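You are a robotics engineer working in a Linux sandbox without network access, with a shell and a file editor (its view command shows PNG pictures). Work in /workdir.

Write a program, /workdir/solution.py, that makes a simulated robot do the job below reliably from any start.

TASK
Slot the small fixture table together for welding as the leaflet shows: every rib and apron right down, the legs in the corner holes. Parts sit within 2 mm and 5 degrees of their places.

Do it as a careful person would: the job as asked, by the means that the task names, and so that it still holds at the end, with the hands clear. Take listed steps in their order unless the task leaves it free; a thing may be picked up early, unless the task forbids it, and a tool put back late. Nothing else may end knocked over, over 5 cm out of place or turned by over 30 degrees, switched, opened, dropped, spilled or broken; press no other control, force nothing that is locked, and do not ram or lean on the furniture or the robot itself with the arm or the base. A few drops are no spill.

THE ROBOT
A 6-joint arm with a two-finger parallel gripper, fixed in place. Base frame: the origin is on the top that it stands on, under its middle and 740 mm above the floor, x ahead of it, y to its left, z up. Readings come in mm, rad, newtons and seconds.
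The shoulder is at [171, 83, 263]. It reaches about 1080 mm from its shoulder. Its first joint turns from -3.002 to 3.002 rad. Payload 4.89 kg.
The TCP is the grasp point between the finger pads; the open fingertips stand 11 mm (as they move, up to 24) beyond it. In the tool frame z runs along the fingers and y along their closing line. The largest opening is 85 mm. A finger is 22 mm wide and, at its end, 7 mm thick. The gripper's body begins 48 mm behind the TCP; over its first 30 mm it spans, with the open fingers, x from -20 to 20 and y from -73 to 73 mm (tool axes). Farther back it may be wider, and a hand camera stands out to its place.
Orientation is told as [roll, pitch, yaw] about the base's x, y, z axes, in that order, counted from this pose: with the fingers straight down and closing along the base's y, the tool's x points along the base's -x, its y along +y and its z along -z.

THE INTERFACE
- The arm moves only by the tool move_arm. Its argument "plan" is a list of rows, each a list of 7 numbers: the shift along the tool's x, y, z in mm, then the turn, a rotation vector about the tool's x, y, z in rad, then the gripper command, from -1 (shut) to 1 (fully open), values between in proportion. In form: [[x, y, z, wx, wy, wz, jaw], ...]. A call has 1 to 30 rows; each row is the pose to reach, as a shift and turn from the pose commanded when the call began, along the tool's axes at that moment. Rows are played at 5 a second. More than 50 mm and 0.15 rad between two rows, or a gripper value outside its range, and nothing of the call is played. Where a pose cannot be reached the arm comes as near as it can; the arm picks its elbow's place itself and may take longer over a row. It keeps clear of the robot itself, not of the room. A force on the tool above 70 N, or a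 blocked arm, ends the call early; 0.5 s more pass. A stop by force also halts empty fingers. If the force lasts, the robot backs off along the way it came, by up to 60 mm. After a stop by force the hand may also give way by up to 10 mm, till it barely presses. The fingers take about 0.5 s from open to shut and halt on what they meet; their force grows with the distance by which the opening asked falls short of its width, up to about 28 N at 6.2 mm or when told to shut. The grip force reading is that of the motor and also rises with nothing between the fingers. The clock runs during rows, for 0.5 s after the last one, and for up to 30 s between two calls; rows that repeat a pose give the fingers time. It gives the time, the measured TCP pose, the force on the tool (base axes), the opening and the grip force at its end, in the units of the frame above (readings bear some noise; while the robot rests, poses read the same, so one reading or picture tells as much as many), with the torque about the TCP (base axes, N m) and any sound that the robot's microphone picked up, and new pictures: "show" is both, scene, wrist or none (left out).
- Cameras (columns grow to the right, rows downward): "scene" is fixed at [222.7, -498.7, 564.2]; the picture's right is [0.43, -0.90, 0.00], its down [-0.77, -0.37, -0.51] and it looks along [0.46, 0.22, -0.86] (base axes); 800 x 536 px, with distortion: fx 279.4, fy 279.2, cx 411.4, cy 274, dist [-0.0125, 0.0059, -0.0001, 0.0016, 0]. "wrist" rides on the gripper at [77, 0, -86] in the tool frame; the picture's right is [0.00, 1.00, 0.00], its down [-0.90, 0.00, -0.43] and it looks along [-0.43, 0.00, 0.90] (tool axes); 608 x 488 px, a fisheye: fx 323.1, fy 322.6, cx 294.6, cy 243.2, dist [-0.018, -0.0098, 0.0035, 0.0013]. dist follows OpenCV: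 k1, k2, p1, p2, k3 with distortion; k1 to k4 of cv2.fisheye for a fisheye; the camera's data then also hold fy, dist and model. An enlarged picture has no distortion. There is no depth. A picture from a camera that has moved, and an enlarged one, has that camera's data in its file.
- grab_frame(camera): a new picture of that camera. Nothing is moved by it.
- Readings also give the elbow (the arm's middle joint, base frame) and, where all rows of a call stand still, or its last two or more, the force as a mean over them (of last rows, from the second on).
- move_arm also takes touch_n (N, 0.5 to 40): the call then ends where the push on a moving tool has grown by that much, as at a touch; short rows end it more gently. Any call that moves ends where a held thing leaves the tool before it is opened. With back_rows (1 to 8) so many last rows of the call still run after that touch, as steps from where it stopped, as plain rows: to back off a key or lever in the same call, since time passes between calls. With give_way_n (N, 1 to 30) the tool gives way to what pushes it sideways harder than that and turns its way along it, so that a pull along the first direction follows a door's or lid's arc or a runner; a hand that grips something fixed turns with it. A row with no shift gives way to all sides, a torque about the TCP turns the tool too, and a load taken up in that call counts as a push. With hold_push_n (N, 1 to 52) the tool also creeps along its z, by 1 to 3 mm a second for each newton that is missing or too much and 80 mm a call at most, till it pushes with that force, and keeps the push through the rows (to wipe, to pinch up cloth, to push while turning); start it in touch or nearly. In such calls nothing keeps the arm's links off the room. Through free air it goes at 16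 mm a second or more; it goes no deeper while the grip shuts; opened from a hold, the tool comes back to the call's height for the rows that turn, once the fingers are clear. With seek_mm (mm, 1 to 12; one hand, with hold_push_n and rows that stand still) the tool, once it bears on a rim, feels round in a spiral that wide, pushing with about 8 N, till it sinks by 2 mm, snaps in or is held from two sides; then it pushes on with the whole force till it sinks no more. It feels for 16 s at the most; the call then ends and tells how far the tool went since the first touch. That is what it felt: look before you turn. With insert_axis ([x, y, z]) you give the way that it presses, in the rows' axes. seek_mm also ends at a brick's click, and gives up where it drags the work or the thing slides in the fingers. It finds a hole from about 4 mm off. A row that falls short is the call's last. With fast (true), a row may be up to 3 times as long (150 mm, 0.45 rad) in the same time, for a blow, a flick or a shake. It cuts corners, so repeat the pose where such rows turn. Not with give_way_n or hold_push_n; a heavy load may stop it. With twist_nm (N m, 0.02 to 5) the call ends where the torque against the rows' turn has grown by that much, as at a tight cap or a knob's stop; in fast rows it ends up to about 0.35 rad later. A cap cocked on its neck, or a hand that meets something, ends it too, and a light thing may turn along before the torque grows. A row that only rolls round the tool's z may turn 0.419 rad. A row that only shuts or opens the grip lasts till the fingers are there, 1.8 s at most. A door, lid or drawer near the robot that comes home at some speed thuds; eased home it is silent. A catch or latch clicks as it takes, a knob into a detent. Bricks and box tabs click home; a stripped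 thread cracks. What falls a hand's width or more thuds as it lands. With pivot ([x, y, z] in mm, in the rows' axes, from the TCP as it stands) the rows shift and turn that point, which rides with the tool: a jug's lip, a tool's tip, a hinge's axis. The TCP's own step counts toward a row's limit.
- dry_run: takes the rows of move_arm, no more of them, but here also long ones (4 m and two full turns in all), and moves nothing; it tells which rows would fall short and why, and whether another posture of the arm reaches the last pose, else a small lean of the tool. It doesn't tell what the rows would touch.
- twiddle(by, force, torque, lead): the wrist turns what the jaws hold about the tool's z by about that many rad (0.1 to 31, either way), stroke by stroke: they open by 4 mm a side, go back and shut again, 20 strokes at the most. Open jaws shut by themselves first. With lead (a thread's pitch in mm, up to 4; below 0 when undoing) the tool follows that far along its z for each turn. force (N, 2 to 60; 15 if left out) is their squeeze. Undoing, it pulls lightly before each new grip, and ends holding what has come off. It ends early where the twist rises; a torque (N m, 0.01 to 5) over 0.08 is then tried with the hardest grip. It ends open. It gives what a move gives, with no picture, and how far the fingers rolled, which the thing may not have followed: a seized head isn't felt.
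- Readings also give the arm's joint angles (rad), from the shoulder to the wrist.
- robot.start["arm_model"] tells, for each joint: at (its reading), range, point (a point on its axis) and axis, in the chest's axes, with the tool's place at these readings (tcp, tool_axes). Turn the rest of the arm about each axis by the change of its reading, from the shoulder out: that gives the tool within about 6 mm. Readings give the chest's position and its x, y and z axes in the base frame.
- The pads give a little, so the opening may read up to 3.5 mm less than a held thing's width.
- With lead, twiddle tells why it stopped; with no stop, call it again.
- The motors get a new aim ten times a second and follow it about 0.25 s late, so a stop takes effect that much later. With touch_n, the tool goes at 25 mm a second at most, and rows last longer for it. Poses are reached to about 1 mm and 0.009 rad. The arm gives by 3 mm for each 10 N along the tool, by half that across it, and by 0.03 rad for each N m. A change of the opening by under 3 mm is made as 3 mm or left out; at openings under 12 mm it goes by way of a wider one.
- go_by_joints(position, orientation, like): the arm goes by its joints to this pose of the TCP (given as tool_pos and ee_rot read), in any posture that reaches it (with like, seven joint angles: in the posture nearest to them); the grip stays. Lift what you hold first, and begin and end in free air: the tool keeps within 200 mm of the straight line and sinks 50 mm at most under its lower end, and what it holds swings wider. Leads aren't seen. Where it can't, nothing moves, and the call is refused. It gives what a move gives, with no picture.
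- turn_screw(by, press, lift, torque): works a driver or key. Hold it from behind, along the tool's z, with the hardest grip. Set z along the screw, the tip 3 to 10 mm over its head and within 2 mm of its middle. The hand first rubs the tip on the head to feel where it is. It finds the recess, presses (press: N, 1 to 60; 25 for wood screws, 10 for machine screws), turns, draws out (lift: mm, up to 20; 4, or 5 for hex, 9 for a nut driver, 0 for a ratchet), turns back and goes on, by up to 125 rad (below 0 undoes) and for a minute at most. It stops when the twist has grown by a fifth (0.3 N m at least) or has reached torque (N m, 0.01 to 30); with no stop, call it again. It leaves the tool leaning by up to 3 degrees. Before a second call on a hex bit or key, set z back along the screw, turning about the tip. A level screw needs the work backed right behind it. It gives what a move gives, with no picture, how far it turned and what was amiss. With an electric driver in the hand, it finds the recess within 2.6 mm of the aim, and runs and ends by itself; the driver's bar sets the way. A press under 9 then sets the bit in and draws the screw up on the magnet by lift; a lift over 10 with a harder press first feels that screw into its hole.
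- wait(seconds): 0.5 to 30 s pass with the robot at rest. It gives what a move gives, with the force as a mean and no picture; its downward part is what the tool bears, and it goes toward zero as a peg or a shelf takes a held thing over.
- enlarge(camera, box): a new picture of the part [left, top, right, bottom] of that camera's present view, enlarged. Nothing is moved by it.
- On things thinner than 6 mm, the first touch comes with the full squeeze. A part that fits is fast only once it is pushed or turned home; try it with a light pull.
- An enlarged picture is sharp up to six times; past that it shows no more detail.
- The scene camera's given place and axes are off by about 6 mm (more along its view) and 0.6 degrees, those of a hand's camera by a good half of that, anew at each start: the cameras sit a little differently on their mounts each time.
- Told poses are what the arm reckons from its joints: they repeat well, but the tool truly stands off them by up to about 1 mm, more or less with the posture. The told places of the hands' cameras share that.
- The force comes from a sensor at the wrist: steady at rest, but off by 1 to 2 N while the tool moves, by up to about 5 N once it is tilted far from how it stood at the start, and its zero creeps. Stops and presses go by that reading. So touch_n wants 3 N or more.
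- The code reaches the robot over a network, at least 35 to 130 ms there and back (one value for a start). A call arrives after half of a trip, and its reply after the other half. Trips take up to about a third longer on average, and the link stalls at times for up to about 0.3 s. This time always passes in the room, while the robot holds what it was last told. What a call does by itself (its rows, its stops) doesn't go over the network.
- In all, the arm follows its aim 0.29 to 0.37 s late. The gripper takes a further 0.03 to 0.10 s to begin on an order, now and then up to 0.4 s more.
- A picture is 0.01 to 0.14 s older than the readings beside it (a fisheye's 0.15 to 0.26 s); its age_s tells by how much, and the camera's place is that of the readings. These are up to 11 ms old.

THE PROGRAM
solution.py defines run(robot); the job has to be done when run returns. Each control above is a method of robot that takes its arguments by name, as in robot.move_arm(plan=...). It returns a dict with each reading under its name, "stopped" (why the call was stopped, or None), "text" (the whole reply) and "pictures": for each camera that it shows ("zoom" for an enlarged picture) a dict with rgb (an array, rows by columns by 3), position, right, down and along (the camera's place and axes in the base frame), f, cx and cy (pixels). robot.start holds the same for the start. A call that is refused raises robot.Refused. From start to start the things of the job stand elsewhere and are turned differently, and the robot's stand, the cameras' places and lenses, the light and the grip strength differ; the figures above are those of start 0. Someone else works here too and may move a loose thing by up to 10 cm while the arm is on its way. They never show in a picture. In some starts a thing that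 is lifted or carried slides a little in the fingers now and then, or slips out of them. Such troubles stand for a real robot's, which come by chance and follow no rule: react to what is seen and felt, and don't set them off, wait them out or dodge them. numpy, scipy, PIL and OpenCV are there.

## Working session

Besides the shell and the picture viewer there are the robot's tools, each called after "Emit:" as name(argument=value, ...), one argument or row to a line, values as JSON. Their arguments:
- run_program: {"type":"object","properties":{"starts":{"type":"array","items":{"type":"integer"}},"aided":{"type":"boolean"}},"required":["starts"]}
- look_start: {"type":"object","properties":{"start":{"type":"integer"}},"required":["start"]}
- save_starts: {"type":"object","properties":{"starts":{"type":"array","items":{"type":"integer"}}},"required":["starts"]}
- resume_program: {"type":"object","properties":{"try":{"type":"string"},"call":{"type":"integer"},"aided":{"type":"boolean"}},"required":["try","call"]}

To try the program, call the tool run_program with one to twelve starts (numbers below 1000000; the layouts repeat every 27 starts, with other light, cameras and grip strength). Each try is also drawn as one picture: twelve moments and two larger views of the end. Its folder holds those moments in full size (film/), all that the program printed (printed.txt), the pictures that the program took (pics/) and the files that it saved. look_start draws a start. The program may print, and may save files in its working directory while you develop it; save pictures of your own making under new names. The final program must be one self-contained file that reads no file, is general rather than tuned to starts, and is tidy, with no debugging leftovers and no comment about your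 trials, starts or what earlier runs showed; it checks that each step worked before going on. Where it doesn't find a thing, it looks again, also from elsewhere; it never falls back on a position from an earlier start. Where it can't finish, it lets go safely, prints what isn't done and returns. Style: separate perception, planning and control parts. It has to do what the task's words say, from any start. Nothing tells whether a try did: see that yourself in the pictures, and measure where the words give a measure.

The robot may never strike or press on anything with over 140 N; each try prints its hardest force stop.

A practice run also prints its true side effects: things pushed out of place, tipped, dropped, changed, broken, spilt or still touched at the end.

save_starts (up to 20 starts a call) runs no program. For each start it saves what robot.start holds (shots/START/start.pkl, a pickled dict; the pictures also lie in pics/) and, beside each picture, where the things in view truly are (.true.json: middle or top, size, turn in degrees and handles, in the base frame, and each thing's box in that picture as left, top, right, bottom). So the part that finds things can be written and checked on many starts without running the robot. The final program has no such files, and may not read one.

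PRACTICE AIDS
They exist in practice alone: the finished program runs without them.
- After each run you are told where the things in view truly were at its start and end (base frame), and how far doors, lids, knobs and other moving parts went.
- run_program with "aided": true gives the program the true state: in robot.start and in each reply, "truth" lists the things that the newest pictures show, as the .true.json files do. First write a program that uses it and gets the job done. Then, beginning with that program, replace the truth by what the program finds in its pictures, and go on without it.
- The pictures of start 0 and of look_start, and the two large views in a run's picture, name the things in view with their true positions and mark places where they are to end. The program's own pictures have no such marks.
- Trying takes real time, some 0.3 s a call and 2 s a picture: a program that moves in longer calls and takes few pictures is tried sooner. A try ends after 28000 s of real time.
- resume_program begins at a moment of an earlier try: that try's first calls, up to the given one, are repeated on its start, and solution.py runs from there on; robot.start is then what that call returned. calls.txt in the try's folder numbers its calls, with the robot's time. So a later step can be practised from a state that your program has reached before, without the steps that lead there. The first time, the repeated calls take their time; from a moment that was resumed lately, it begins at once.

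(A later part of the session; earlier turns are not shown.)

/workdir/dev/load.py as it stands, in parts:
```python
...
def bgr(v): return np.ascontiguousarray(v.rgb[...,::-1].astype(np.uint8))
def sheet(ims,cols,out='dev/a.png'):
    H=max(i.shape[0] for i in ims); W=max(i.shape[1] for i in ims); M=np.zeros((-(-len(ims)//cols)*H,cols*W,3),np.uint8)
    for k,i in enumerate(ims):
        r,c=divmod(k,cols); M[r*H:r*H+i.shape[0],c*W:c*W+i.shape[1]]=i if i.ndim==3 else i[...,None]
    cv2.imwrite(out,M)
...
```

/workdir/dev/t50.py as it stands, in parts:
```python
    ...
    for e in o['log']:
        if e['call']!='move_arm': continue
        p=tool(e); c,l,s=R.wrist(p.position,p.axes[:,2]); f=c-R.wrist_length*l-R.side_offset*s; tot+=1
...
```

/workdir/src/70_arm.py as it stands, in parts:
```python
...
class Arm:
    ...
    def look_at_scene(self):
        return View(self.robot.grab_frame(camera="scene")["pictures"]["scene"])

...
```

```bash
cd /workdir; cat src/65_grasp.py
```

```text
# ======================================================================================
# Planning: grasps
# ======================================================================================

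PART_GAP = 17.0  # opening that passes between the parts in a rack
LEG_GAP = 38.0
LEG_RELEASE_GAP = 33.0
APPROACH = 45.0
OVERHANG = 14.5  # of a flat part over the bench's edge
GRASP_MARGIN = 1.5
SHOVE_RUN_UP = 8.0


@dataclass(eq=False)
class Grip:
    """A way to hold a thing: the hand's pose in the thing's frame, the opening before, and its drawbacks."""
    hand: Pose
    gap: float
    width: float
    cost: float = 0.0
    seats: bool = False  # a part held so can go straight into its place
    approach: float = APPROACH


@dataclass(eq=False)
class Move:
    """A grip on a part, and the pose that the part is to get by it."""
    grip: Grip
    target: Pose


@dataclass(eq=False)
class Shove:
    """The pose of the shut hand just off one end of a lying thing, and how that thing is to slide."""
    hand: Pose
    shift: np.ndarray


def flipped(pose):
    """The same place for a part, end for end."""
    return pose.nudged([0, 0, 0, 0, 0, np.pi])


def face_grips(kind):
    """Grips on a part's faces, from its top edge or its bottom edge."""
    best_lean = 0.17 if kind.lengthwise else -0.08  # lets the camera gauge the held part
    sides = combinations((0, np.pi), (0, np.pi))
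    for depth, along, lean, gap in combinations((30, 22, 15, 11.5, 8), (0, -6, 6, -25, 25, -50, 50),
                                                (0.17, 0.06, -0.08, -0.25, 0.35), (PART_GAP, 11)):
        axes = hand_axes(0, lean)
        hand = Pose(np.array([along, 0, -depth]) - fingertip(THICKNESS) * axes[:, 2], axes)
        cost = (30 - depth) / 40 + abs(along) / 50 + abs(lean - best_lean) + (PART_GAP - gap) / 20
        for roll, yaw in sides:
            side = Pose(-BODY_HEIGHT * UP * (roll > 0), turn([roll, 0, 0]) @ turn(UP * yaw))
            seats = roll == 0 and abs(along) <= (25 if kind.lengthwise else 6)
            yield Grip(side @ hand, gap, THICKNESS, cost + 2 * (roll > 0), seats, depth + 15)


def pinch_grips(kind):
    """Grips across a flat part's width; the shut fingertips end level with its far face."""
    offsets = np.array([0, 12, 25, 40, 55, *(kind.length / 2 - np.array([30, 20, 10, 3]))])
    for along, lean, skew, gap in combinations(np.unique([offsets, -offsets]), (0, -0.25, 0.25, -0.5, 0.5),
                                               (0, -0.25, 0.25), (58, 51)):
        on_tab = any(abs(along - tab) < 19 for tab in kind.tabs)
        width = BODY_HEIGHT + TAB_HEIGHT * on_tab
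        axes = turn([skew, 0, 0]) @ hand_axes(0, lean)
        sink = THICKNESS / 2 - PAD_WIDTH / 2 * abs(np.sin(lean)) + width / 2 * abs(np.sin(skew))
        hand = Pose(np.array([along, 0, -sink]) - fingertip(width) * axes[:, 2], axes)
        cost = abs(along) / 50 + abs(lean) + 2 * abs(skew) + (58 - gap) / 25
        for roll, yaw in combinations((-np.pi / 2, np.pi / 2), (0, np.pi)):
            side = Pose(-width / 2 * UP, turn([roll, 0, 0]) @ turn(UP * yaw))
            if gap > width + 7:
                yield Grip(side @ hand, gap, width, cost)


def hand_fits(reach, hand, gap, solids, lift=0.0, approach=APPROACH):
    """Whether the open hand can come along its fingers to this pose, and then rise by `lift`."""
    way = hand.backed(np.array([0, 0.25, 0.6, 1]) * approach)
    return (reach.allows(way).all() and reach.allows(hand.shifted(lift * UP), 2)
            and clearance(way, body_balls(gap), solids, reach).min() > GRASP_MARGIN)


def fitting_grips(reach, part, grips, solids, whim=lambda: 0.0):
    """Those of these grips, the best first, with which the hand gets to the part and shuts on nothing else.

    `whim` gives what to add to each grip's cost, to vary the choice.
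    """
    def cost(grip):
        hand = part.pose @ grip.hand
        return (grip.cost + 2 * (not grip.seats) + 0.4 * tilt_of(-hand.axes[:, 2]) + 0.04 * abs(reach.roll(hand) + 0.5)
                + whim())

    for grip in sorted((grip for grip in grips if (part.pose @ grip.hand).axes[2, 2] < 0.1), key=cost):
        hand = part.pose @ grip.hand
        if (hand_fits(reach, hand, grip.gap, [*solids, part_solid(part)], 60, grip.approach)
                and clearance(hand.backed(2), body_balls(grip.width), solids) > 0):
            yield grip


def overhanging(place, outward):
    """The poses of a flat part over the bench's edge: top edge outward first, each with either face up."""
    for z, beyond in ((outward, OVERHANG), (-outward, OVERHANG - BODY_HEIGHT)):
        for x in (np.cross(UP, outward), np.cross(outward, UP)):
            yield Pose(place + beyond * outward + THICKNESS / 2 * UP, axes_of(x, z))


def plan_seating(reach, part, seat, solids, whim):
    """The best way to bring a part straight to its seat, or None."""
    for grip in fitting_grips(reach, part, (grip for grip in face_grips(part.kind) if grip.seats), solids, whim):
        for target in sorted((seat, flipped(seat)), key=lambda pose: abs(reach.roll(pose @ grip.hand) + 0.5)):
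            if hand_fits(reach, target @ grip.hand, PART_GAP, solids, 70):
                return Move(grip, target)
    return None


def plan_laying(reach, part, edge, solids, whim):
    """The best way to lay a part flat over the bench's edge, where it can be taken anew; or None."""
    for grip in fitting_grips(reach, part, [*face_grips(part.kind), *pinch_grips(part.kind)], solids, whim):
        for target in overhanging(*edge):
            hand = (target @ grip.hand).shifted(2 * UP * (grip.width > THICKNESS))
            if hand_fits(reach, hand, grip.gap, solids, 60, grip.approach):
                return Move(grip, target)
    return None


def pushing_hands(body, outward):
    """Poses of the shut hand just off this end of a long solid, the best first."""
    tip = body.pose.position + (max(body.half) + SHOVE_RUN_UP + 9) * outward
    for lean, aside, quarters in combinations((0, -0.3, 0.3), (0, -5, 5), (1, -1, 0, 2)):
        axes = hand_axes(np.arctan2(outward[1], outward[0]) + quarters * np.pi / 2, lean)
        shift = aside * np.cross(UP, outward) + PAD_WIDTH / 2 * abs(lean) * UP
        yield Pose(tip + shift - fingertip(0) * axes[:, 2], axes)


def has_room(track, solids):
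    """Whether a lying thing can slide on; `track` holds its balls as they are now and at each later stage."""
    room = np.array([(solid.distance(track[..., :3] + UP) - track[..., 3]).min(1) for solid in solids])
    return (room.min(1) >= np.minimum(room[:, 0], 0) - 1.5).all()


def shoves(reach, body, balls, solids):
    """The ways to slide a lying thing lengthwise; it is given as a solid and as balls."""
    for end, length in combinations((-1, 1), (20, 35, 55, 80, 110)):
        outward = end * body.pose.axes[:, np.argmax(body.half)]
        way = np.outer(np.linspace(0, -length, 12), unit(outward * [1, 1, 0]))
        if abs(outward[2]) > 0.7 or not has_room(balls + np.pad(way, ((0, 0), (0, 1)))[:, None], solids):
            continue
        for hand in pushing_hands(body, outward):
            hands = hand.backed(np.full(len(way), 2)).shifted(way * (1 + SHOVE_RUN_UP / length))
            if (hand_fits(reach, hand, 0.0, [*solids, body], 60) and reach.allows(hands).all()
                    and clearance(hands, body_balls(0.0), solids, reach).min() > 0.5):
                yield Shove(hand, way[-1])
                break


def plan_part_shove(reach, part, solids, whim):
    """A push that slides a part out from beside whatever keeps the fingers off it, or None."""
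    def cost(shove):
        middles = (grip for grip in pinch_grips(part.kind) if grip.cost < 2.2)
        easiest = next(fitting_grips(reach, Part(part.kind, part.pose.shifted(shove.shift)), middles, solids), None)
        return (easiest.cost if easiest else 4) + np.linalg.norm(shove.shift) / 100 + 3 * whim()

    return min(shoves(reach, part_solid(part), part_balls(part.kind, part.pose), solids), key=cost, default=None)


def plan_leg_shove(reach, leg, solids, whim):
    """The same for a leg."""
    flanks = Pose(leg.position, axes_about(leg.axes[:, 2])).carry(combinations((-28, 28), [0], np.arange(-70, 0, 10)))

    def cost(shove):
        hemmed = np.any([solid.distance(flanks + shove.shift) < 8 for solid in solids], 0).reshape(2, -1).any(0)
        return 4 * hemmed.mean() + np.linalg.norm(shove.shift) / 100 + 3 * whim()

    return min(shoves(reach, leg_solid(leg), leg_balls(leg), solids), key=cost, default=None)


def plan_righting(reach, part, solids):
    """A wide grip by which the fingers set a part upright that leans in its slots, or None."""
    grips = (replace(grip, gap=28) for grip in face_grips(part.kind) if grip.gap == PART_GAP)
    return next(fitting_grips(reach, part, grips, solids), None)


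def between_pads(held):
    """The pose in the hand that the flat pads leave a part in."""
    x = unit(held.axes[:, 0] * [1, 0, 1])
    return Pose(held.position * [1, 0, 1], axes_of(x, np.cross(x, [0, np.sign(held.axes[1, 1]), 0])))


def leg_in_the_way(legs, part, move):
    """A loose leg that the hand or the part would come too near in this move, or None."""
    balls = np.concatenate([body_balls(move.grip.gap), part_balls(part.kind, move.grip.hand.inverse())])
    ways = [(pose @ move.grip.hand).shifted(np.outer(np.arange(0, 100, 15), UP)) for pose in (part.pose, move.target)]
    for leg in legs:
        if min(clearance(way, balls, [leg_solid(leg)]).min() for way in ways) < 7:
            return leg
    return None


def plan_press(reach, pose, point, solids):
    """The hand's pose with its shut fingertips on this point of a part's top edge, or None."""
    along = np.arctan2(*pose.axes[1::-1, 0])
    hands = [Pose(point + fingertip(0) * UP, hand_axes(along + eighths * np.pi / 4))
             for eighths in (2, -2, 1, -1, 3, -3)]
    return next((hand for hand in hands if hand_fits(reach, hand.shifted(4 * UP), 0.0, solids)), None)


def choose_edge(reach, bench, part):
    """A free place on the bench's front edge where a level hand can take this part, and the way outward; or None."""
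    places, outward = bench.ground.front_edge()
    patch = combinations(np.arange(-70, 1, 10), np.arange(-130, 131, 10), [4]) @ bench.ground.frame.axes.T
    grips = [grip for grip in face_grips(part.kind) if grip.approach < OVERHANG + 15][:4]
    for place in sorted(places, key=lambda place: np.linalg.norm(place - bench.plate.centre)):
        free = (min(solid.distance(place + patch).min() for solid in bench.things([part])) > 15
                and bench.ground.distance(place + patch).min() > 3.9
                and bench.ground.holds(place + patch + 15 * outward).all())
        poses = list(overhanging(place + 6 * outward, outward))[:2]
        if free and all(any(hand_fits(reach, pose @ grip.hand, grip.gap, bench.solids([part]), 150, grip.approach)
                            for grip in grips if grip.seats) for pose in poses):
            return place, outward
    return None


def legs_in_turn(bench):
    """The loose legs in the order to take them: those on the work, then the standing ones, the nearest first."""
    return sorted(bench.legs, key=lambda leg: (not bench.over_plate(leg.position), leg.axes[2, 2] < 0.9,
                                               np.linalg.norm(leg.position - bench.plate.centre)))


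def choose_hole(bench, leg):
    """The nearest free hole for a leg on the work; else the farthest, so that no later leg has to pass over it."""
    holes = sorted((hole for hole in CORNER_HOLES if hole not in bench.set_legs),
                   key=lambda hole: np.linalg.norm(bench.plate.at(*hole) - leg.position))
    return holes[0 if bench.over_plate(leg.position) else -1]


def leg_grips(level):
    """Grips on a leg, for a move in which it is tilted by at most the angle `level`."""
    depths = np.arange(3.0, LEG_LENGTH - SPIGOT_HEIGHT)
    tip = fingertip(2 * LEG_RADIUS)
    for slant in np.radians(np.arange(-135, 136, 15)):
        axes = hand_axes(0, slant)
        for depth, overlap in combinations((10, 16, 24, 32, 40, 48, 58, 68), (-3, 0, 3, 8, 13)):
            hand = Pose(-depth * UP - (tip - overlap) * axes[:, 2], axes)
            x, _, z = hand.inverse().carry(np.outer(depths, -UP)).T
            touching = depths[(np.abs(x) < PAD_WIDTH / 2) & (z < tip - 2) & (z > tip - 36)]
            if len(touching) >= 8:
                weakness = (12 + np.sin(level) * abs(touching.mean() - 39)) / len(touching)
                if weakness < 2.6:
                    yield Grip(hand, LEG_GAP, 2 * LEG_RADIUS, weakness)


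def best_spin(reach, leg, hand, gap, solids):
    """The leg's pose, spun about its axis, that best suits this hand on it, and its cost; or None."""
    spins = np.outer(np.radians(np.arange(0, 360, 7.5)), UP)
    legs = leg @ Pose(np.zeros_like(spins), turn(spins))
    hands = legs @ hand
    usable = (hands.axes[:, 2, 2] < -0.45) & reach.allows(hands) & reach.allows(hands.backed(APPROACH))
    usable &= reach.allows(hands.shifted(60 * UP), 2)
    if usable.any():
        usable[usable] = clearance(hands[usable], body_balls(2 * LEG_RADIUS)[::2], solids) > 1
    if not usable.any():
        return None
    legs, hands = legs[usable], hands[usable]
    room = np.min([clearance(hands.backed(back), body_balls(gap), solids, reach)
                   for back in (0, APPROACH / 2, APPROACH)], 0)
    cost = (tilt_of(-hands.axes[..., 2]) + 2 * np.abs(hands.axes[:, 2, 1]) + 0.06 * np.abs(reach.roll(hands))
            + 2 / np.clip(room, 3, 30) + 0.3 * ~reach.allows(hands.shifted(100 * UP), 25))
    cost[room < 2.5] = np.inf
    return (legs[np.argmin(cost)], cost.min()) if np.isfinite(cost.min()) else None


def plan_leg_move(reach, leg, target, solids, skew=0.0):
    """The best grip to take a leg and set it down at `target`, and both poses as spun for it; or None.

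    With `skew`, the fingers shut askew on a lying leg and so turn it about its middle first.
    """
    turned = Pose(middle_of(leg), turn(UP * skew) @ leg.axes).backed(-LEG_LENGTH / 2)
    if skew and not has_room(np.array([leg_balls(leg), leg_balls(turned)]), solids):
        return None
    gap = LEG_GAP + 28 * abs(skew)
    tilts = tilt_of(np.array([leg.axes[:, 2], target.axes[:, 2]]))

    def least_cost(grip):
        return grip.cost + np.abs(tilt_of(-grip.hand.axes[:, 2]) - tilts).sum()

    best, lowest = None, np.inf
    for grip in sorted(leg_grips(min(tilts.max(), np.pi / 2)), key=least_cost):
        if least_cost(grip) + 0.3 >= lowest:
            break
        if clearance(turned @ grip.hand, body_balls(gap), [leg_solid(leg)]) < 2:
            continue
        pick = best_spin(reach, turned, grip.hand, gap, solids)
        place = pick and best_spin(reach, target, grip.hand, LEG_RELEASE_GAP, solids)
        if place and grip.cost + pick[1] + place[1] < lowest:
            best, lowest = (replace(grip, gap=gap), pick[0], place[0]), grip.cost + pick[1] + place[1]
    return best


def parking_places(reach, bench, leg):
    """Free places for a leg, well away from the plate and the racks, the handiest first."""
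    places = bench.ground.open_places(62)
    room = np.min([solid.distance(places + 20 * UP) for solid in bench.things(but=[leg])], 0)
    cost = (np.abs(np.linalg.norm((places - reach.shoulder)[:, :2], axis=1) - 560) - 2 * np.minimum(room, 130)
            + 0.3 * np.linalg.norm(places - leg.position, axis=1))
    return places[best_apart(places, (cost.max(initial=0) + 1 - cost) * (room > 65), 100, 2)]


def plan_parking(reach, bench, leg):
    """A move that puts a leg aside, upright if it can or else lying ready to be raised; or None."""
    solids = bench.solids(but=[leg])
    places = parking_places(reach, bench, leg)
    targets = [Pose(place + LEG_LENGTH * UP, np.eye(3)) for place in places]
    for place, angle in itertools.product(places, (0, 0.8, -0.8, 1.6, -1.6)):
        axis = heading(reach.bearing(place) + angle)
        targets.append(Pose(place + LEG_RADIUS * UP + LEG_LENGTH / 2 * axis, axes_about(axis)))
    skews = (0, -0.3, 0.3, -0.6, 0.6) if tilt_of(leg.axes[:, 2]) > 1.2 else (0,)
    plans = (plan_leg_move(reach, leg, target, solids, skew) for skew in skews for target in targets)
    return next(filter(None, plans), None)
```

Emit:
run_program(
  starts=[300,302,303,306,312,325],
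  aided=false,
)

```text
start 300: the program ran to its end; ended at 1512 s after 580 calls; force stops 0; side effects: none; picture: runs/031_start300/film.png
truly, at the start (base frame, mm): long rib middle [354.0, -810.0, 27.0], turned 90.0 degrees; long apron middle [318.0, -810.0, 27.0], turned 90.0 degrees; long apron middle [282.0, -810.0, 27.0], turned 90.0 degrees; long rib middle [246.0, -810.0, 27.0], turned 90.0 degrees; cross rib middle [330.0, -282.0, 27.0], turned -180.0 degrees; end apron middle [330.0, -246.0, 27.0], turned -180.0 degrees; cross rib middle [330.0, -210.0, 27.0], turned -180.0 degrees; cross rib middle [330.0, -174.0, 27.0], turned -180.0 degrees; end apron middle [330.0, -138.0, 27.0], turned -180.0 degrees; table leg middle [403.0, -948.0, 41.0], turned 30.0 degrees; table leg middle [511.0, -891.0, 41.0], turned -167.0 degrees; table leg middle [506.0, -773.0, 41.0], turned -139.0 degrees; table leg middle [466.0, -647.0, 41.0], turned -124.0 degrees
truly, at the end (base frame, mm): long rib middle [355.0, -500.0, 23.0], turned 90.0 degrees; long apron middle [405.0, -500.0, 23.0], turned 90.0 degrees; long apron middle [255.0, -500.0, 23.0], turned -90.0 degrees; long rib middle [305.0, -500.0, 23.0], turned 90.0 degrees; cross rib middle [330.0, -450.0, 23.0], turned 180.0 degrees; end apron middle [330.0, -400.0, 23.0], turned -180.0 degrees; cross rib middle [330.0, -550.0, 23.0], turned 180.0 degrees; cross rib middle [330.0, -500.0, 23.0], turned 0.0 degrees; end apron middle [331.0, -600.0, 23.0], turned 0.0 degrees; table leg middle [380.0, -575.0, 41.0], turned 26.0 degrees; table leg middle [280.0, -575.0, 41.0], turned -176.0 degrees; table leg middle [380.0, -425.0, 41.0], turned -144.0 degrees; table leg middle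 [280.0, -425.0, 41.0], turned -139.0 degrees; fixture table leaflet middle [37.0, -536.0, 133.0], turned 80.0 degrees
Setback: the held thing slipped in or out of the fingers.
Setback: the held thing slipped in or out of the fingers.
Setback: the held thing slipped in or out of the fingers.
Setback: the held thing slipped in or out of the fingers.
The table is slotted together.

start 302: the program ran to its end; ended at 908 s after 349 calls; force stops 0; side effects: none; picture: runs/031_start302/film.png
truly, at the start (base frame, mm): long rib middle [354.0, -760.0, 27.0], turned 90.0 degrees; long apron middle [318.0, -760.0, 27.0], turned 90.0 degrees; long apron middle [282.0, -760.0, 27.0], turned 90.0 degrees; long rib middle [246.0, -760.0, 27.0], turned 90.0 degrees; cross rib middle [330.0, -232.0, 27.0], turned -180.0 degrees; end apron middle [330.0, -196.0, 27.0], turned -180.0 degrees; cross rib middle [330.0, -160.0, 27.0], turned -180.0 degrees; cross rib middle [330.0, -124.0, 27.0], turned -180.0 degrees; end apron middle [330.0, -88.0, 27.0], turned -180.0 degrees; table leg middle [501.0, -846.0, 12.0], turned 91.0 degrees; table leg middle [503.0, -772.0, 41.0], turned -93.0 degrees; table leg middle [494.0, -629.0, 41.0], turned 2.0 degrees; table leg middle [468.0, -497.0, 41.0], turned 28.0 degrees
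truly, at the end (base frame, mm): long rib middle [355.0, -450.0, 23.0], turned 90.0 degrees; long apron middle [405.0, -450.0, 23.0], turned 90.0 degrees; long apron middle [255.0, -450.0, 23.0], turned 90.0 degrees; long rib middle [305.0, -450.0, 23.0], turned 90.0 degrees; cross rib middle [330.0, -400.0, 23.0], turned 180.0 degrees; end apron middle [330.0, -350.0, 23.0], turned 180.0 degrees; cross rib middle [330.0, -500.0, 23.0], turned 0.0 degrees; cross rib middle [330.0, -450.0, 23.0], turned 0.0 degrees; end apron middle [330.0, -550.0, 23.0], turned 0.0 degrees; table leg middle [380.0, -525.0, 41.0], turned -23.0 degrees; table leg middle [280.0, -525.0, 41.0], turned -108.0 degrees; table leg middle [380.0, -375.0, 41.0], turned 9.0 degrees; table leg middle [280.0, -375.0, 41.0], turned 13.0 degrees; fixture table leaflet middle [9.0, -523.0, 133.0], turned 85.0 degrees
The table is slotted together.

start 303: the program ran to its end; ended at 997 s after 373 calls; force stops 0; side effects: none; picture: runs/031_start303/film.png
truly, at the start (base frame, mm): long rib middle [354.0, -810.0, 27.0], turned 90.0 degrees; long apron middle [318.0, -810.0, 27.0], turned 90.0 degrees; long apron middle [282.0, -810.0, 27.0], turned 90.0 degrees; long rib middle [246.0, -810.0, 27.0], turned 90.0 degrees; cross rib middle [330.0, -282.0, 27.0], turned -180.0 degrees; end apron middle [330.0, -246.0, 27.0], turned -180.0 degrees; cross rib middle [330.0, -210.0, 27.0], turned -180.0 degrees; cross rib middle [330.0, -174.0, 27.0], turned -180.0 degrees; end apron middle [330.0, -138.0, 27.0], turned -180.0 degrees; table leg middle [417.0, -952.0, 12.0], turned 174.0 degrees; table leg middle [472.0, -828.0, 41.0], turned 72.0 degrees; table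 leg middle [488.0, -592.0, 41.0], turned 89.0 degrees; table leg middle [484.0, -648.0, 41.0], turned 165.0 degrees; fixture table leaflet middle [5.0, -485.0, 133.0], turned 89.0 degrees
truly, at the end (base frame, mm): long rib middle [355.0, -500.0, 23.0], turned 90.0 degrees; long apron middle [405.0, -500.0, 23.0], turned 90.0 degrees; long apron middle [255.0, -500.0, 23.0], turned 90.0 degrees; long rib middle [305.0, -500.0, 23.0], turned 90.0 degrees; cross rib middle [330.0, -450.0, 23.0], turned -180.0 degrees; end apron middle [330.0, -400.0, 23.0], turned -180.0 degrees; cross rib middle [330.0, -550.0, 23.0], turned -180.0 degrees; cross rib middle [330.0, -500.0, 23.0], turned 0.0 degrees; end apron middle [330.0, -600.0, 23.0], turned 0.0 degrees; table leg middle [380.0, -575.0, 41.0], turned -131.0 degrees; table leg middle [280.0, -575.0, 41.0], turned 65.0 degrees; table leg middle [280.0, -425.0, 41.0], turned 85.0 degrees; table leg middle [380.0, -425.0, 41.0], turned 166.0 degrees; fixture table leaflet middle [5.0, -485.0, 133.0], turned 89.0 degrees
The table is slotted together.

start 306: the program ran to its end; ended at 980 s after 397 calls; force stops 0; side effects: none; picture: runs/031_start306/film.png
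truly, at the start (base frame, mm): long rib middle [354.0, -810.0, 27.0], turned 90.0 degrees; long apron middle [318.0, -810.0, 27.0], turned 90.0 degrees; long apron middle [282.0, -810.0, 27.0], turned 90.0 degrees; long rib middle [246.0, -810.0, 27.0], turned 90.0 degrees; cross rib middle [330.0, -282.0, 27.0], turned 180.0 degrees; end apron middle [330.0, -246.0, 27.0], turned 180.0 degrees; cross rib middle [330.0, -210.0, 27.0], turned 180.0 degrees; cross rib middle [330.0, -174.0, 27.0], turned 180.0 degrees; end apron middle [330.0, -138.0, 27.0], turned 180.0 degrees; table leg middle [464.0, -952.0, 12.0], turned 13.0 degrees; table leg middle [519.0, -875.0, 41.0], turned -167.0 degrees; table leg middle [516.0, -754.0, 41.0], turned 46.0 degrees; table leg middle [417.0, -667.0, 41.0], turned -129.0 degrees; fixture table leaflet middle [-12.0, -457.0, 133.0], turned 96.0 degrees
truly, at the end (base frame, mm): long rib middle [355.0, -500.0, 23.0], turned 90.0 degrees; long apron middle [405.0, -500.0, 23.0], turned 90.0 degrees; long apron middle [255.0, -500.0, 23.0], turned 90.0 degrees; long rib middle [305.0, -500.0, 23.0], turned 90.0 degrees; cross rib middle [330.0, -450.0, 23.0], turned 180.0 degrees; end apron middle [330.0, -400.0, 23.0], turned 180.0 degrees; cross rib middle [330.0, -550.0, 23.0], turned 180.0 degrees; cross rib middle [330.0, -500.0, 23.0], turned 0.0 degrees; end apron middle [330.0, -600.0, 23.0], turned 0.0 degrees; table leg middle [380.0, -575.0, 41.0], turned 49.0 degrees; table leg middle [280.0, -575.0, 41.0], turned 178.0 degrees; table leg middle [380.0, -425.0, 41.0], turned 46.0 degrees; table leg middle [280.0, -425.0, 41.0], turned -136.0 degrees; fixture table leaflet middle [-12.0, -457.0, 133.0], turned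 96.0 degrees
The table is slotted together.

start 312: the program ran to its end; ended at 1216 s after 461 calls; force stops 0; side effects: none; picture: runs/031_start312/film.png
truly, at the start (base frame, mm): long rib middle [304.0, -860.0, 27.0], turned 90.0 degrees; long apron middle [268.0, -860.0, 27.0], turned 90.0 degrees; long apron middle [232.0, -860.0, 27.0], turned 90.0 degrees; long rib middle [196.0, -860.0, 27.0], turned 90.0 degrees; cross rib middle [280.0, -332.0, 27.0], turned 180.0 degrees; end apron middle [280.0, -296.0, 27.0], turned 180.0 degrees; cross rib middle [280.0, -260.0, 27.0], turned 180.0 degrees; cross rib middle [280.0, -224.0, 27.0], turned 180.0 degrees; end apron middle [280.0, -188.0, 27.0], turned 180.0 degrees; table leg middle [452.0, -941.0, 12.0], turned -90.0 degrees; table leg middle [456.0, -876.0, 12.0], turned -90.0 degrees; table leg middle [464.0, -751.0, 41.0], turned -105.0 degrees; table leg middle [381.0, -742.0, 41.0], turned 125.0 degrees
truly, at the end (base frame, mm): long rib middle [305.0, -550.0, 23.0], turned 90.0 degrees; long apron middle [355.0, -550.0, 23.0], turned 90.0 degrees; long apron middle [205.0, -550.0, 23.0], turned 90.0 degrees; long rib middle [255.0, -550.0, 23.0], turned 90.0 degrees; cross rib middle [280.0, -500.0, 23.0], turned -180.0 degrees; end apron middle [280.0, -450.0, 23.0], turned 180.0 degrees; cross rib middle [280.0, -600.0, 23.0], turned 180.0 degrees; cross rib middle [280.0, -550.0, 23.0], turned 0.0 degrees; end apron middle [280.0, -650.0, 23.0], turned 0.0 degrees; table leg middle [330.0, -625.0, 41.0], turned 161.0 degrees; table leg middle [230.0, -625.0, 41.0], turned -127.0 degrees; table leg middle [330.0, -475.0, 41.0], turned -109.0 degrees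; table leg middle [230.0, -475.0, 41.0], turned 118.0 degrees; fixture table leaflet middle [-55.0, -571.0, 133.0], turned 88.0 degrees
Setback: the held thing slipped in or out of the fingers.
The table is slotted together.

start 325: the program ran to its end; ended at 1576 s after 570 calls; force stops 0; side effects: none; picture: runs/031_start325/film.png
truly, at the start (base frame, mm): long rib middle [353.0, -710.0, 27.0], turned 90.0 degrees; long apron middle [318.0, -710.0, 27.0], turned 90.0 degrees; long apron middle [282.0, -710.0, 27.0], turned 90.0 degrees; long rib middle [246.0, -710.0, 27.0], turned 90.0 degrees; cross rib middle [330.0, -182.0, 27.0], turned -180.0 degrees; end apron middle [330.0, -146.0, 27.0], turned -180.0 degrees; cross rib middle [330.0, -110.0, 27.0], turned -180.0 degrees; cross rib middle [330.0, -74.0, 27.0], turned -180.0 degrees; end apron middle [330.0, -38.0, 27.0], turned -180.0 degrees; table leg middle [502.0, -835.0, 41.0], turned -42.0 degrees; table leg middle [440.0, -735.0, 46.0], turned 90.0 degrees; table leg middle [381.0, -639.0, 36.0], turned -41.0 degrees; table leg middle [495.0, -424.0, 41.0], turned 142.0 degrees
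truly, at the end (base frame, mm): long rib middle [355.0, -400.0, 23.0], turned 90.0 degrees; long apron middle [405.0, -400.0, 23.0], turned 90.0 degrees; long apron middle [255.0, -400.0, 23.0], turned 90.0 degrees; long rib middle [305.0, -400.0, 23.0], turned 90.0 degrees; cross rib middle [330.0, -350.0, 23.0], turned -180.0 degrees; end apron middle [330.0, -300.0, 23.0], turned 0.0 degrees; cross rib middle [330.0, -450.0, 23.0], turned 0.0 degrees; cross rib middle [330.0, -400.0, 23.0], turned 0.0 degrees; end apron middle [330.0, -500.0, 23.0], turned -180.0 degrees; table leg middle [380.0, -475.0, 41.0], turned -35.0 degrees; table leg middle [380.0, -325.0, 41.0], turned 107.0 degrees; table leg middle [280.0, -475.0, 41.0], turned 62.0 degrees; table leg middle [280.0, -325.0, 41.0], turned 127.0 degrees; fixture table leaflet middle [27.0, -444.0, 133.0], turned 79.0 degrees
Setback: the cross rib is not in the hand as it was grasped.
Setback: the held thing slipped in or out of the fingers.
Setback: no part that is wanted lies where it can be grasped.
The table is slotted together.
```

View /workdir/runs/031_start300/film.png

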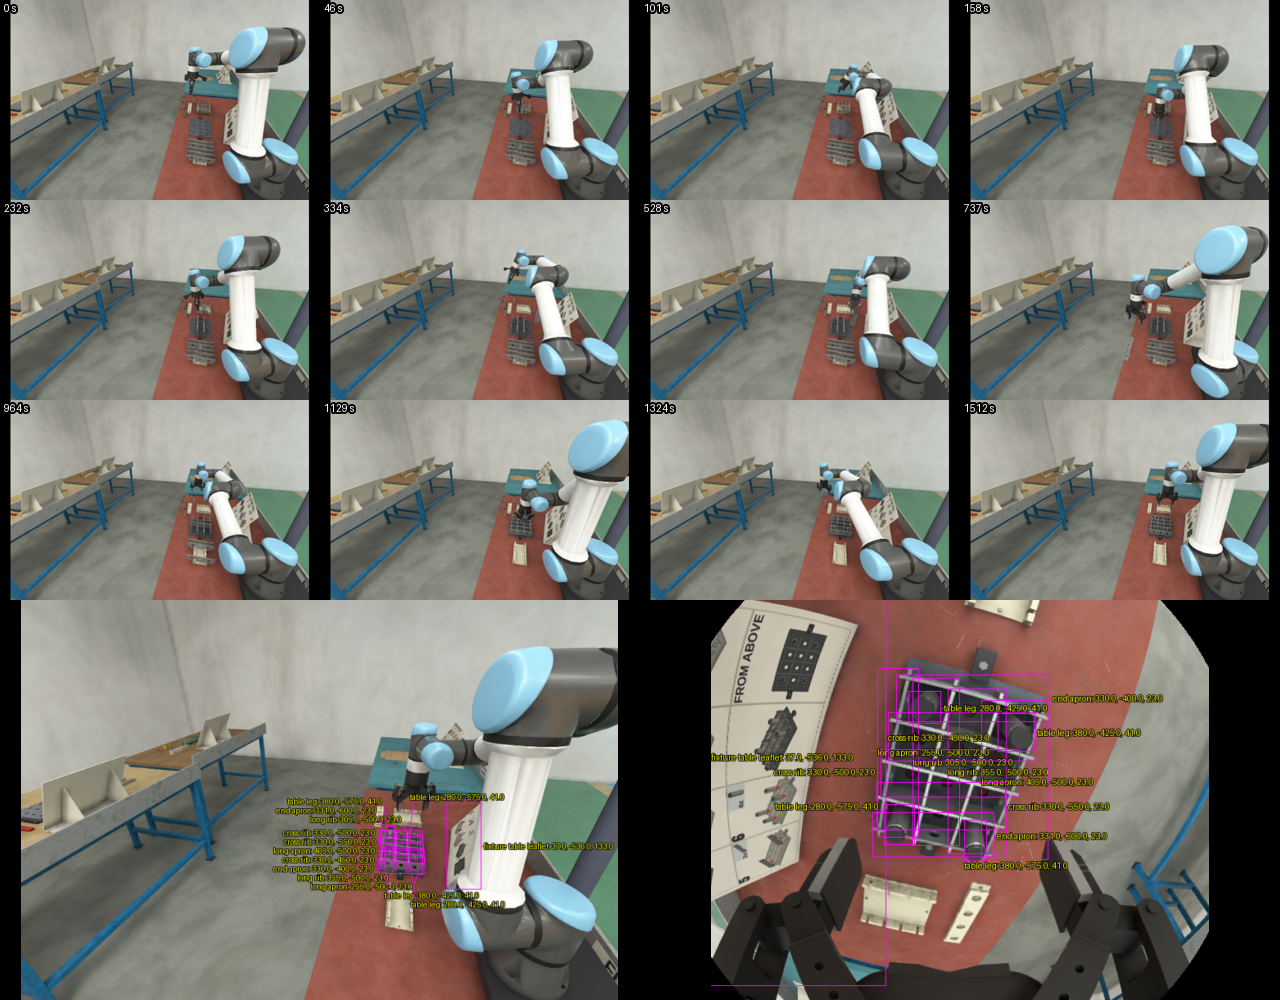

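```bash
cd /workdir; cp solution.py dev/solution_031.py; for s in 300 325 312; do ls runs/031_start$s/pics | grep png | tr '\n' ' ' | sed 's/.png//g; s/_zoom/z/g; s/_wrist/w/g'; echo; done
```

```text
000_scene 000w 003_scene 005w 009w 012w 014w 017w 019w 023z 026z 028z 031z 033z 036z 039z 041z 044z 047z 049z 052z 054z 057z 063w 065z 068z 070z 079z 088z 092w 094z 096z 099z 108z 119z 121w 123z 126z 128z 136z 144z 148w 151z 165w 167z 169z 171z 174z 176z 178z 180z 183z 186z 190z 193z 195z 210w 212z 214z 216z 218z 221z 223z 226z 230z 232z 246w 248z 250z 253z 255z 257z 259z 262z 266z 277w 279z 281z 283z 285z 288z 292z 294z 309w 311z 313z 315z 317z 320z 322z 325z 328z 338z 347z 349w 351z 353z 355z 365z 374z 376w 378z 380z 383z 390z 397z 399w 401z 404z 406z 414z 422z 424w 427z 429z 431z 440z 449z 451w 453z 455z 457z 465z 473z 475w 477z 479z 481z 483z 490z 498z 500z 502w 504z 506z 514z 522z 524z 528w 530z 532z 545w 547z 549z 551z 553z 556z 558z 561z 564z 567z 569z 571z 573z 576z 579z 581z 583z 586z 588z 590z 597z 605z 607z 610w 612z 614z 622z 629z 631z 633z 635z 
000_scene 000w 003_scene 005w 009w 012w 014w 017w 019w 023z 026z 029z 032z 034z 037z 040z 043z 045z 048z 050z 053z 055z 058z 060w 063z 065z 076z 084z 087z 091w 093z 103z 112z 116w 118z 127z 135z 144z 147w 150z 159z 167z 170w 172z 180z 187z 190w 192z 194z 196z 206z 214w 216z 219z 221z 223z 225z 227z 230z 233z 235z 238z 240z 242z 244z 246z 248z 252z 254z 267w 269z 271z 273z 275z 278z 280z 283z 292z 299z 306z 316z 318w 321z 325w 327z 329z 331z 333z 335z 337z 339z 342z 344z 346z 348z 350z 352z 354z 356z 358z 361z 363z 365z 367z 369z 371z 373z 375z 378z 380z 382z 384z 386z 388z 390z 392z 395z 398z 400z 402z 404z 406z 408z 410z 412z 415z 418z 426z 434z 436w 440z 442z 444z 447z 449z 451z 458z 466z 468w 470z 472z 475z 482z 491z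 493w 496z 505z 515z 517w 519z 521z 523z 525z 533z 543z 545z 548w 550z 552z 560z 567z 570z 572w 574z 576z 584z 595z 597z 599w 601z 603z 611z 620z 622z 624z 627z 
000_scene 000w 003_scene 005w 009w 012w 014w 017w 019w 023z 026z 029z 032z 034z 037z 040z 043z 046z 049z 051z 054z 056z 059z 063w 066z 076z 085z 088w 090z 099z 107z 109w 112z 125w 127z 129z 132z 134z 136z 138z 141z 143z 145z 148z 150z 152z 154z 157z 159z 161z 163z 166z 168z 170z 173z 175z 177z 179z 182z 184z 186z 188z 191z 193z 195z 197z 205z 213z 215w 217z 226z 235z 237w 239z 249z 258z 261w 264z 272z 279z 281w 285z 292z 300z 302w 304z 313z 320z 322w 325z 334z 342z 345w 347z 349z 356z 363z 366z 368w 370z 372z 379z 388z 390z 392z 394z 396z 398z 400z 402z 404z 407z 417z 425z 428z 430w 432z 434z 436z 438z 445z 455z 457z 459z 461z 463z 465z 475z 483z 485z 487w 489z 491z 500z 507z 509z 511z 513z 
```

```bash
cd /workdir; cat src/*.py dev/main.py > solution.py
```

```text
(no output)
```

Emit:
run_program(
  starts=[300,325],
  aided=true,
)

```text
start 300: the program ran to its end; ended at 915 s after 362 calls; force stops 0; side effects: none; picture: runs/032_start300/film.png
truly, at the start (base frame, mm): long rib middle [354.0, -810.0, 27.0], turned 90.0 degrees; long apron middle [318.0, -810.0, 27.0], turned 90.0 degrees; long apron middle [282.0, -810.0, 27.0], turned 90.0 degrees; long rib middle [246.0, -810.0, 27.0], turned 90.0 degrees; cross rib middle [330.0, -282.0, 27.0], turned -180.0 degrees; end apron middle [330.0, -246.0, 27.0], turned -180.0 degrees; cross rib middle [330.0, -210.0, 27.0], turned -180.0 degrees; cross rib middle [330.0, -174.0, 27.0], turned -180.0 degrees; end apron middle [330.0, -138.0, 27.0], turned -180.0 degrees; table leg middle [403.0, -948.0, 41.0],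 turned 30.0 degrees; table leg middle [511.0, -891.0, 41.0], turned -167.0 degrees; table leg middle [506.0, -773.0, 41.0], turned -139.0 degrees; table leg middle [466.0, -647.0, 41.0], turned -124.0 degrees
truly, at the end (base frame, mm): long rib middle [355.0, -500.0, 23.0], turned 90.0 degrees; long apron middle [405.0, -500.0, 23.0], turned 90.0 degrees; long apron middle [255.0, -500.0, 23.0], turned 90.0 degrees; long rib middle [305.0, -500.0, 23.0], turned 90.0 degrees; cross rib middle [330.0, -450.0, 23.0], turned -180.0 degrees; end apron middle [330.0, -400.0, 23.0], turned 180.0 degrees; cross rib middle [330.0, -550.0, 23.0], turned -180.0 degrees; cross rib middle [330.0, -500.0, 23.0], turned 0.0 degrees; end apron middle [330.0, -600.0, 23.0], turned 0.0 degrees; table leg middle [380.0, -575.0, 41.0], turned 30.0 degrees; table leg middle [280.0, -575.0, 41.0], turned 178.0 degrees; table leg middle [380.0, -425.0, 41.0], turned -139.0 degrees; table leg middle [280.0, -425.0, 41.0], turned -139.0 degrees; fixture table leaflet middle [37.0, -536.0, 133.0], turned 80.0 degrees
The table is slotted together.

start 325: the program ran to its end; ended at 1412 s after 537 calls; force stops 0; side effects: none; picture: runs/032_start325/film.png
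truly, at the start (base frame, mm): long rib middle [353.0, -710.0, 27.0], turned 90.0 degrees; long apron middle [318.0, -710.0, 27.0], turned 90.0 degrees; long apron middle [282.0, -710.0, 27.0], turned 90.0 degrees; long rib middle [246.0, -710.0, 27.0], turned 90.0 degrees; cross rib middle [330.0, -182.0, 27.0], turned -180.0 degrees; end apron middle [330.0, -146.0, 27.0], turned -180.0 degrees; cross rib middle [330.0, -110.0, 27.0], turned -180.0 degrees; cross rib middle [330.0, -74.0, 27.0], turned -180.0 degrees; end apron middle [330.0, -38.0, 27.0], turned -180.0 degrees; table leg middle [502.0, -835.0, 41.0], turned -42.0 degrees; table leg middle [440.0, -735.0, 46.0], turned 90.0 degrees; table leg middle [381.0, -639.0, 36.0], turned -41.0 degrees; table leg middle [495.0, -424.0, 41.0], turned 142.0 degrees
truly, at the end (base frame, mm): long rib middle [355.0, -400.0, 23.0], turned 90.0 degrees; long apron middle [405.0, -400.0, 23.0], turned 90.0 degrees; long apron middle [255.0, -400.0, 23.0], turned 90.0 degrees; long rib middle [305.0, -400.0, 23.0], turned 90.0 degrees; cross rib middle [330.0, -350.0, 23.0], turned 180.0 degrees; end apron middle [330.0, -300.0, 23.0], turned 0.0 degrees; cross rib middle [330.0, -450.0, 23.0], turned 0.0 degrees; cross rib middle [330.0, -400.0, 23.0], turned 0.0 degrees; end apron middle [330.0, -500.0, 23.0], turned -180.0 degrees; table leg middle [380.0, -475.0, 41.0], turned -38.0 degrees; table leg middle [380.0, -325.0, 41.0], turned 106.0 degrees; table leg middle [280.0, -475.0, 41.0], turned 64.0 degrees; table leg middle [280.0, -325.0, 41.0], turned 127.0 degrees; fixture table leaflet middle [27.0, -444.0, 133.0], turned 79.0 degrees
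Setback: the held thing slipped in or out of the fingers.
Setback: the fingers did not close on the thing.
The table is slotted together.
```

```bash
cd /workdir; cat > dev/t51.py <<'EOF'
import sys,glob,cv2,numpy as np
run=sys.argv[1]; ims=[]
for n in sys.argv[2:]:
    f=glob.glob(f'runs/{run}/pics/{int(n):03d}_*.png')[0]; im=cv2.imread(f); s=min(400/im.shape[1],330/im.shape[0]); im=cv2.resize(im,None,fx=s,fy=s,interpolation=cv2.INTER_AREA)
    c=np.zeros((330,400,3),np.uint8); c[:im.shape[0],:im.shape[1]]=im; cv2.putText(c,n,(5,20),0,0.6,(0,255,255),2); ims.append(c)
while len(ims)%4: ims.append(np.zeros((330,400,3),np.uint8))
cv2.imwrite('dev/a.png',np.vstack([np.hstack(ims[i:i+4]) for i in range(0,len(ims),4)]))
EOF
python dev/t51.py 031_start300 151 169 190 195 214 226 232 250 262 266 281 294; sed -n 135,150p runs/031_start300/calls.txt | tr '\n' ';'; echo; sed -n 168,290p runs/031_start300/calls.txt | sed 's/move_arm/m/; s/ s / /; s/enlarge/E/; s/grab_frame/G/' | tr '\n' ';'
```

```text
135 335.4 s move_arm;136 335.4 s grab_frame;137 338.3 s move_arm;138 338.4 s enlarge;139 344.9 s move_arm;140 344.9 s enlarge;141 351.2 s move_arm;142 351.3 s enlarge;143 356.1 s move_arm;144 356.2 s enlarge;145 361.1 s move_arm;146 361.1 s enlarge;147 368.5 s move_arm;148 368.6 s enlarge;149 373.4 s move_arm;150 373.5 s enlarge;
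168 430.2 m;169 431.9 m;170 434.9 m;171 436.1 m;172 437.6 m;173 442.4 m;174 448.3 m;175 450.1 m;176 450.2 G;177 452.7 m;178 452.8 E;179 457.6 m;180 457.7 E;181 464.5 m;182 464.6 E;183 469.5 m;184 469.5 E;185 474.4 m;186 474.4 E;187 482.3 m;188 482.4 E;189 489.2 m;190 491.6 m;191 491.7 E;192 498.4 m;193 500.9 m;194 500.9 E;195 505.1 m;196 505.1 E;197 511.5 m;198 512.5 m;199 517.0 m;200 519.7 m;201 520.8 m;202 522.6 m;203 525.7 m;204 528.4 m;205 529.9 m;206 534.7 m;207 540.8 m;208 542.6 m;209 542.7 G;210 545.2 m;211 545.2 E;212 550.1 m;213 550.2 E;214 557.0 m;215 557.0 E;216 561.9 m;217 562.0 E;218 566.8 m;219 566.9 E;220 574.6 m;221 574.6 E;222 581.4 m;223 583.9 m;224 583.9 E;225 590.6 m;226 593.1 m;227 593.1 E;228 598.7 m;229 599.8 m;230 604.2 m;231 606.5 m;232 609.7 m;233 611.5 m;234 618.2 m;235 622.1 m;236 623.9 m;237 624.0 G;238 627.1 m;239 627.1 E;240 632.0 m;241 632.1 E;242 636.9 m;243 637.0 E;244 645.1 m;245 645.1 E;246 651.9 m;247 654.3 m;248 654.4 E;249 661.1 m;250 663.6 m;251 663.6 E;252 667.9 m;253 667.9 E;254 674.2 m;255 675.2 m;256 679.7 m;257 682.3 m;258 684.0 m;259 687.0 m;260 693.7 m;261 695.0 m;262 699.5 m;263 700.9 m;264 702.8 m;265 708.4 m;266 709.9 m;267 709.9 G;268 712.8 m;269 712.9 E;270 719.3 m;271 719.4 E;272 727.3 m;273 727.4 E;274 732.2 m;275 732.3 E;276 737.1 m;277 737.2 E;278 745.5 m;279 745.6 E;280 752.3 m;281 754.8 m;282 754.8 E;283 761.6 m;284 764.0 m;285 764.1 E;286 771.4 m;287 774.9 m;288 775.9 m;289 778.8 m;290 780.6 m;
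```

View /workdir/dev/a.png

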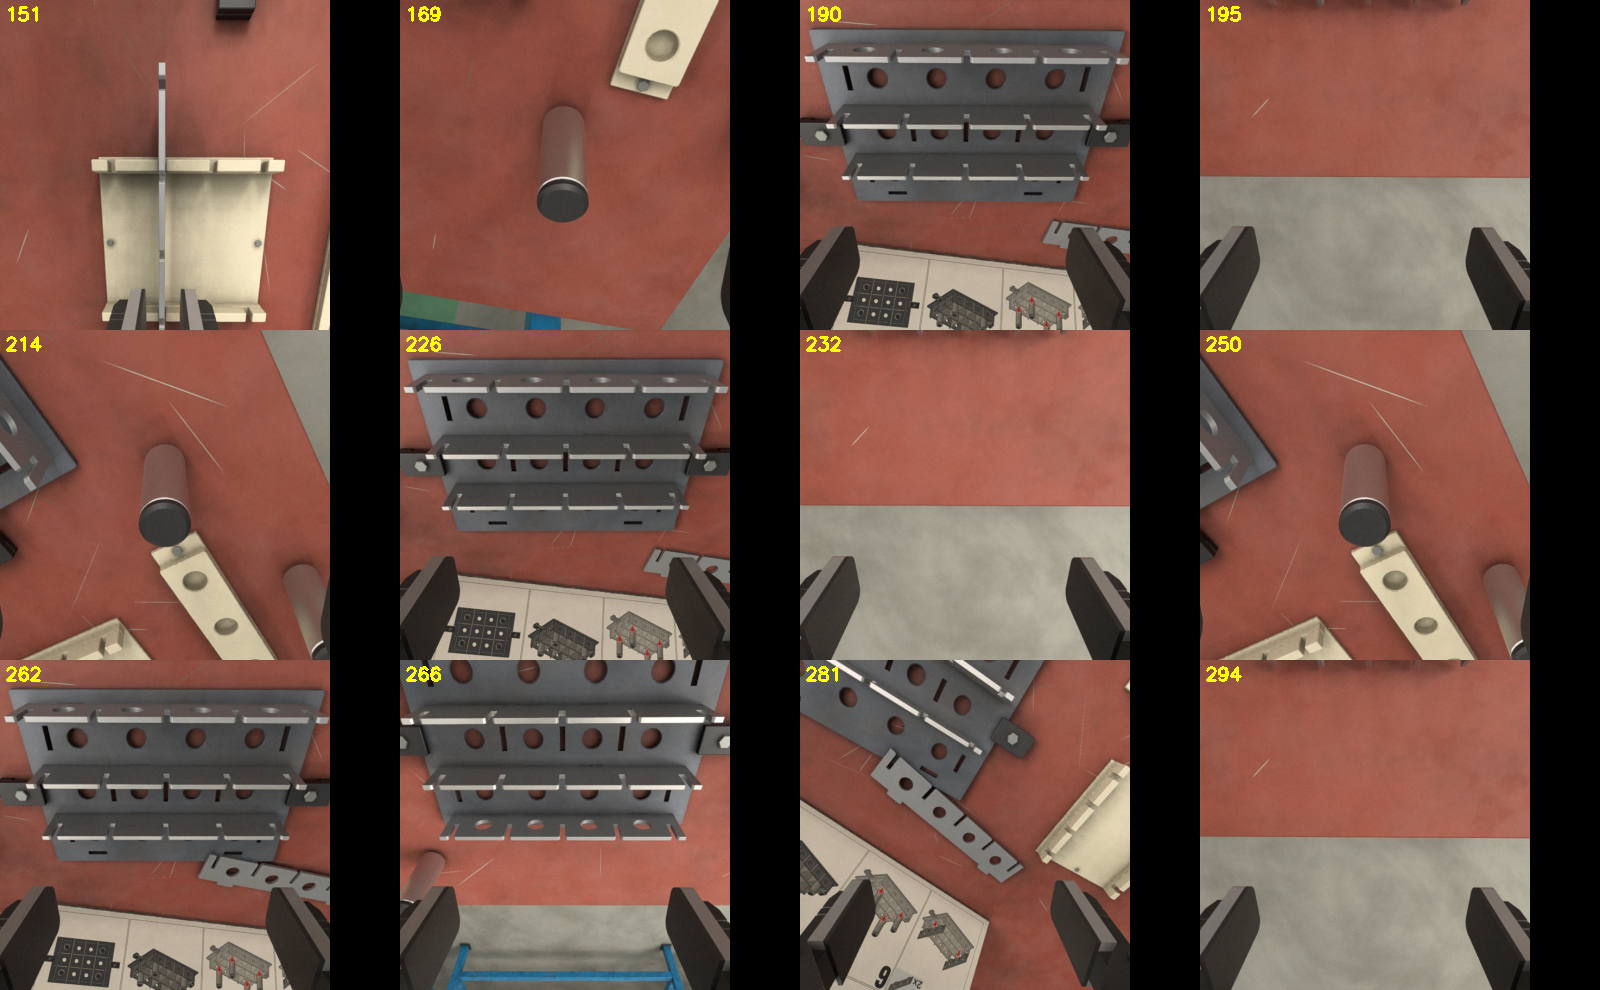

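```bash
cd /workdir; python dev/t51.py 031_start325 196 206 221 235 254 283 292 299 306 316 321 356; grep -E "SETBACK|STOP|plan_laying|plan_part_shove" runs/032_start325/trace.txt | cut -c1-200
```

```text
 256   668 STOP advance_part/seat_part/slot_in stopped in row 8: the held thing left the tool; the commanded pose is now the measured one
 256   668 SETBACK the held thing slipped in or out of the fingers [ 331.2 -193.8  109. ]
 286   741 plan_laying None [1.2s]
 286   741 plan_part_shove Shove(P[ 226.3 -173.5   57.3] [110.    -0.14  -0.  ]) [2.3s]
 303   799 plan_laying Move(cost 2.64 w40 P[ 523.1 -184.7    2. ]) [1.2s]
 311   819 SETBACK the fingers did not close on the thing [ 428.1 -177.9   45.1]
 347   910 plan_laying Move(cost 1.30 w40 P[ 563.1 -184.7    2. ]) [0.3s]
```

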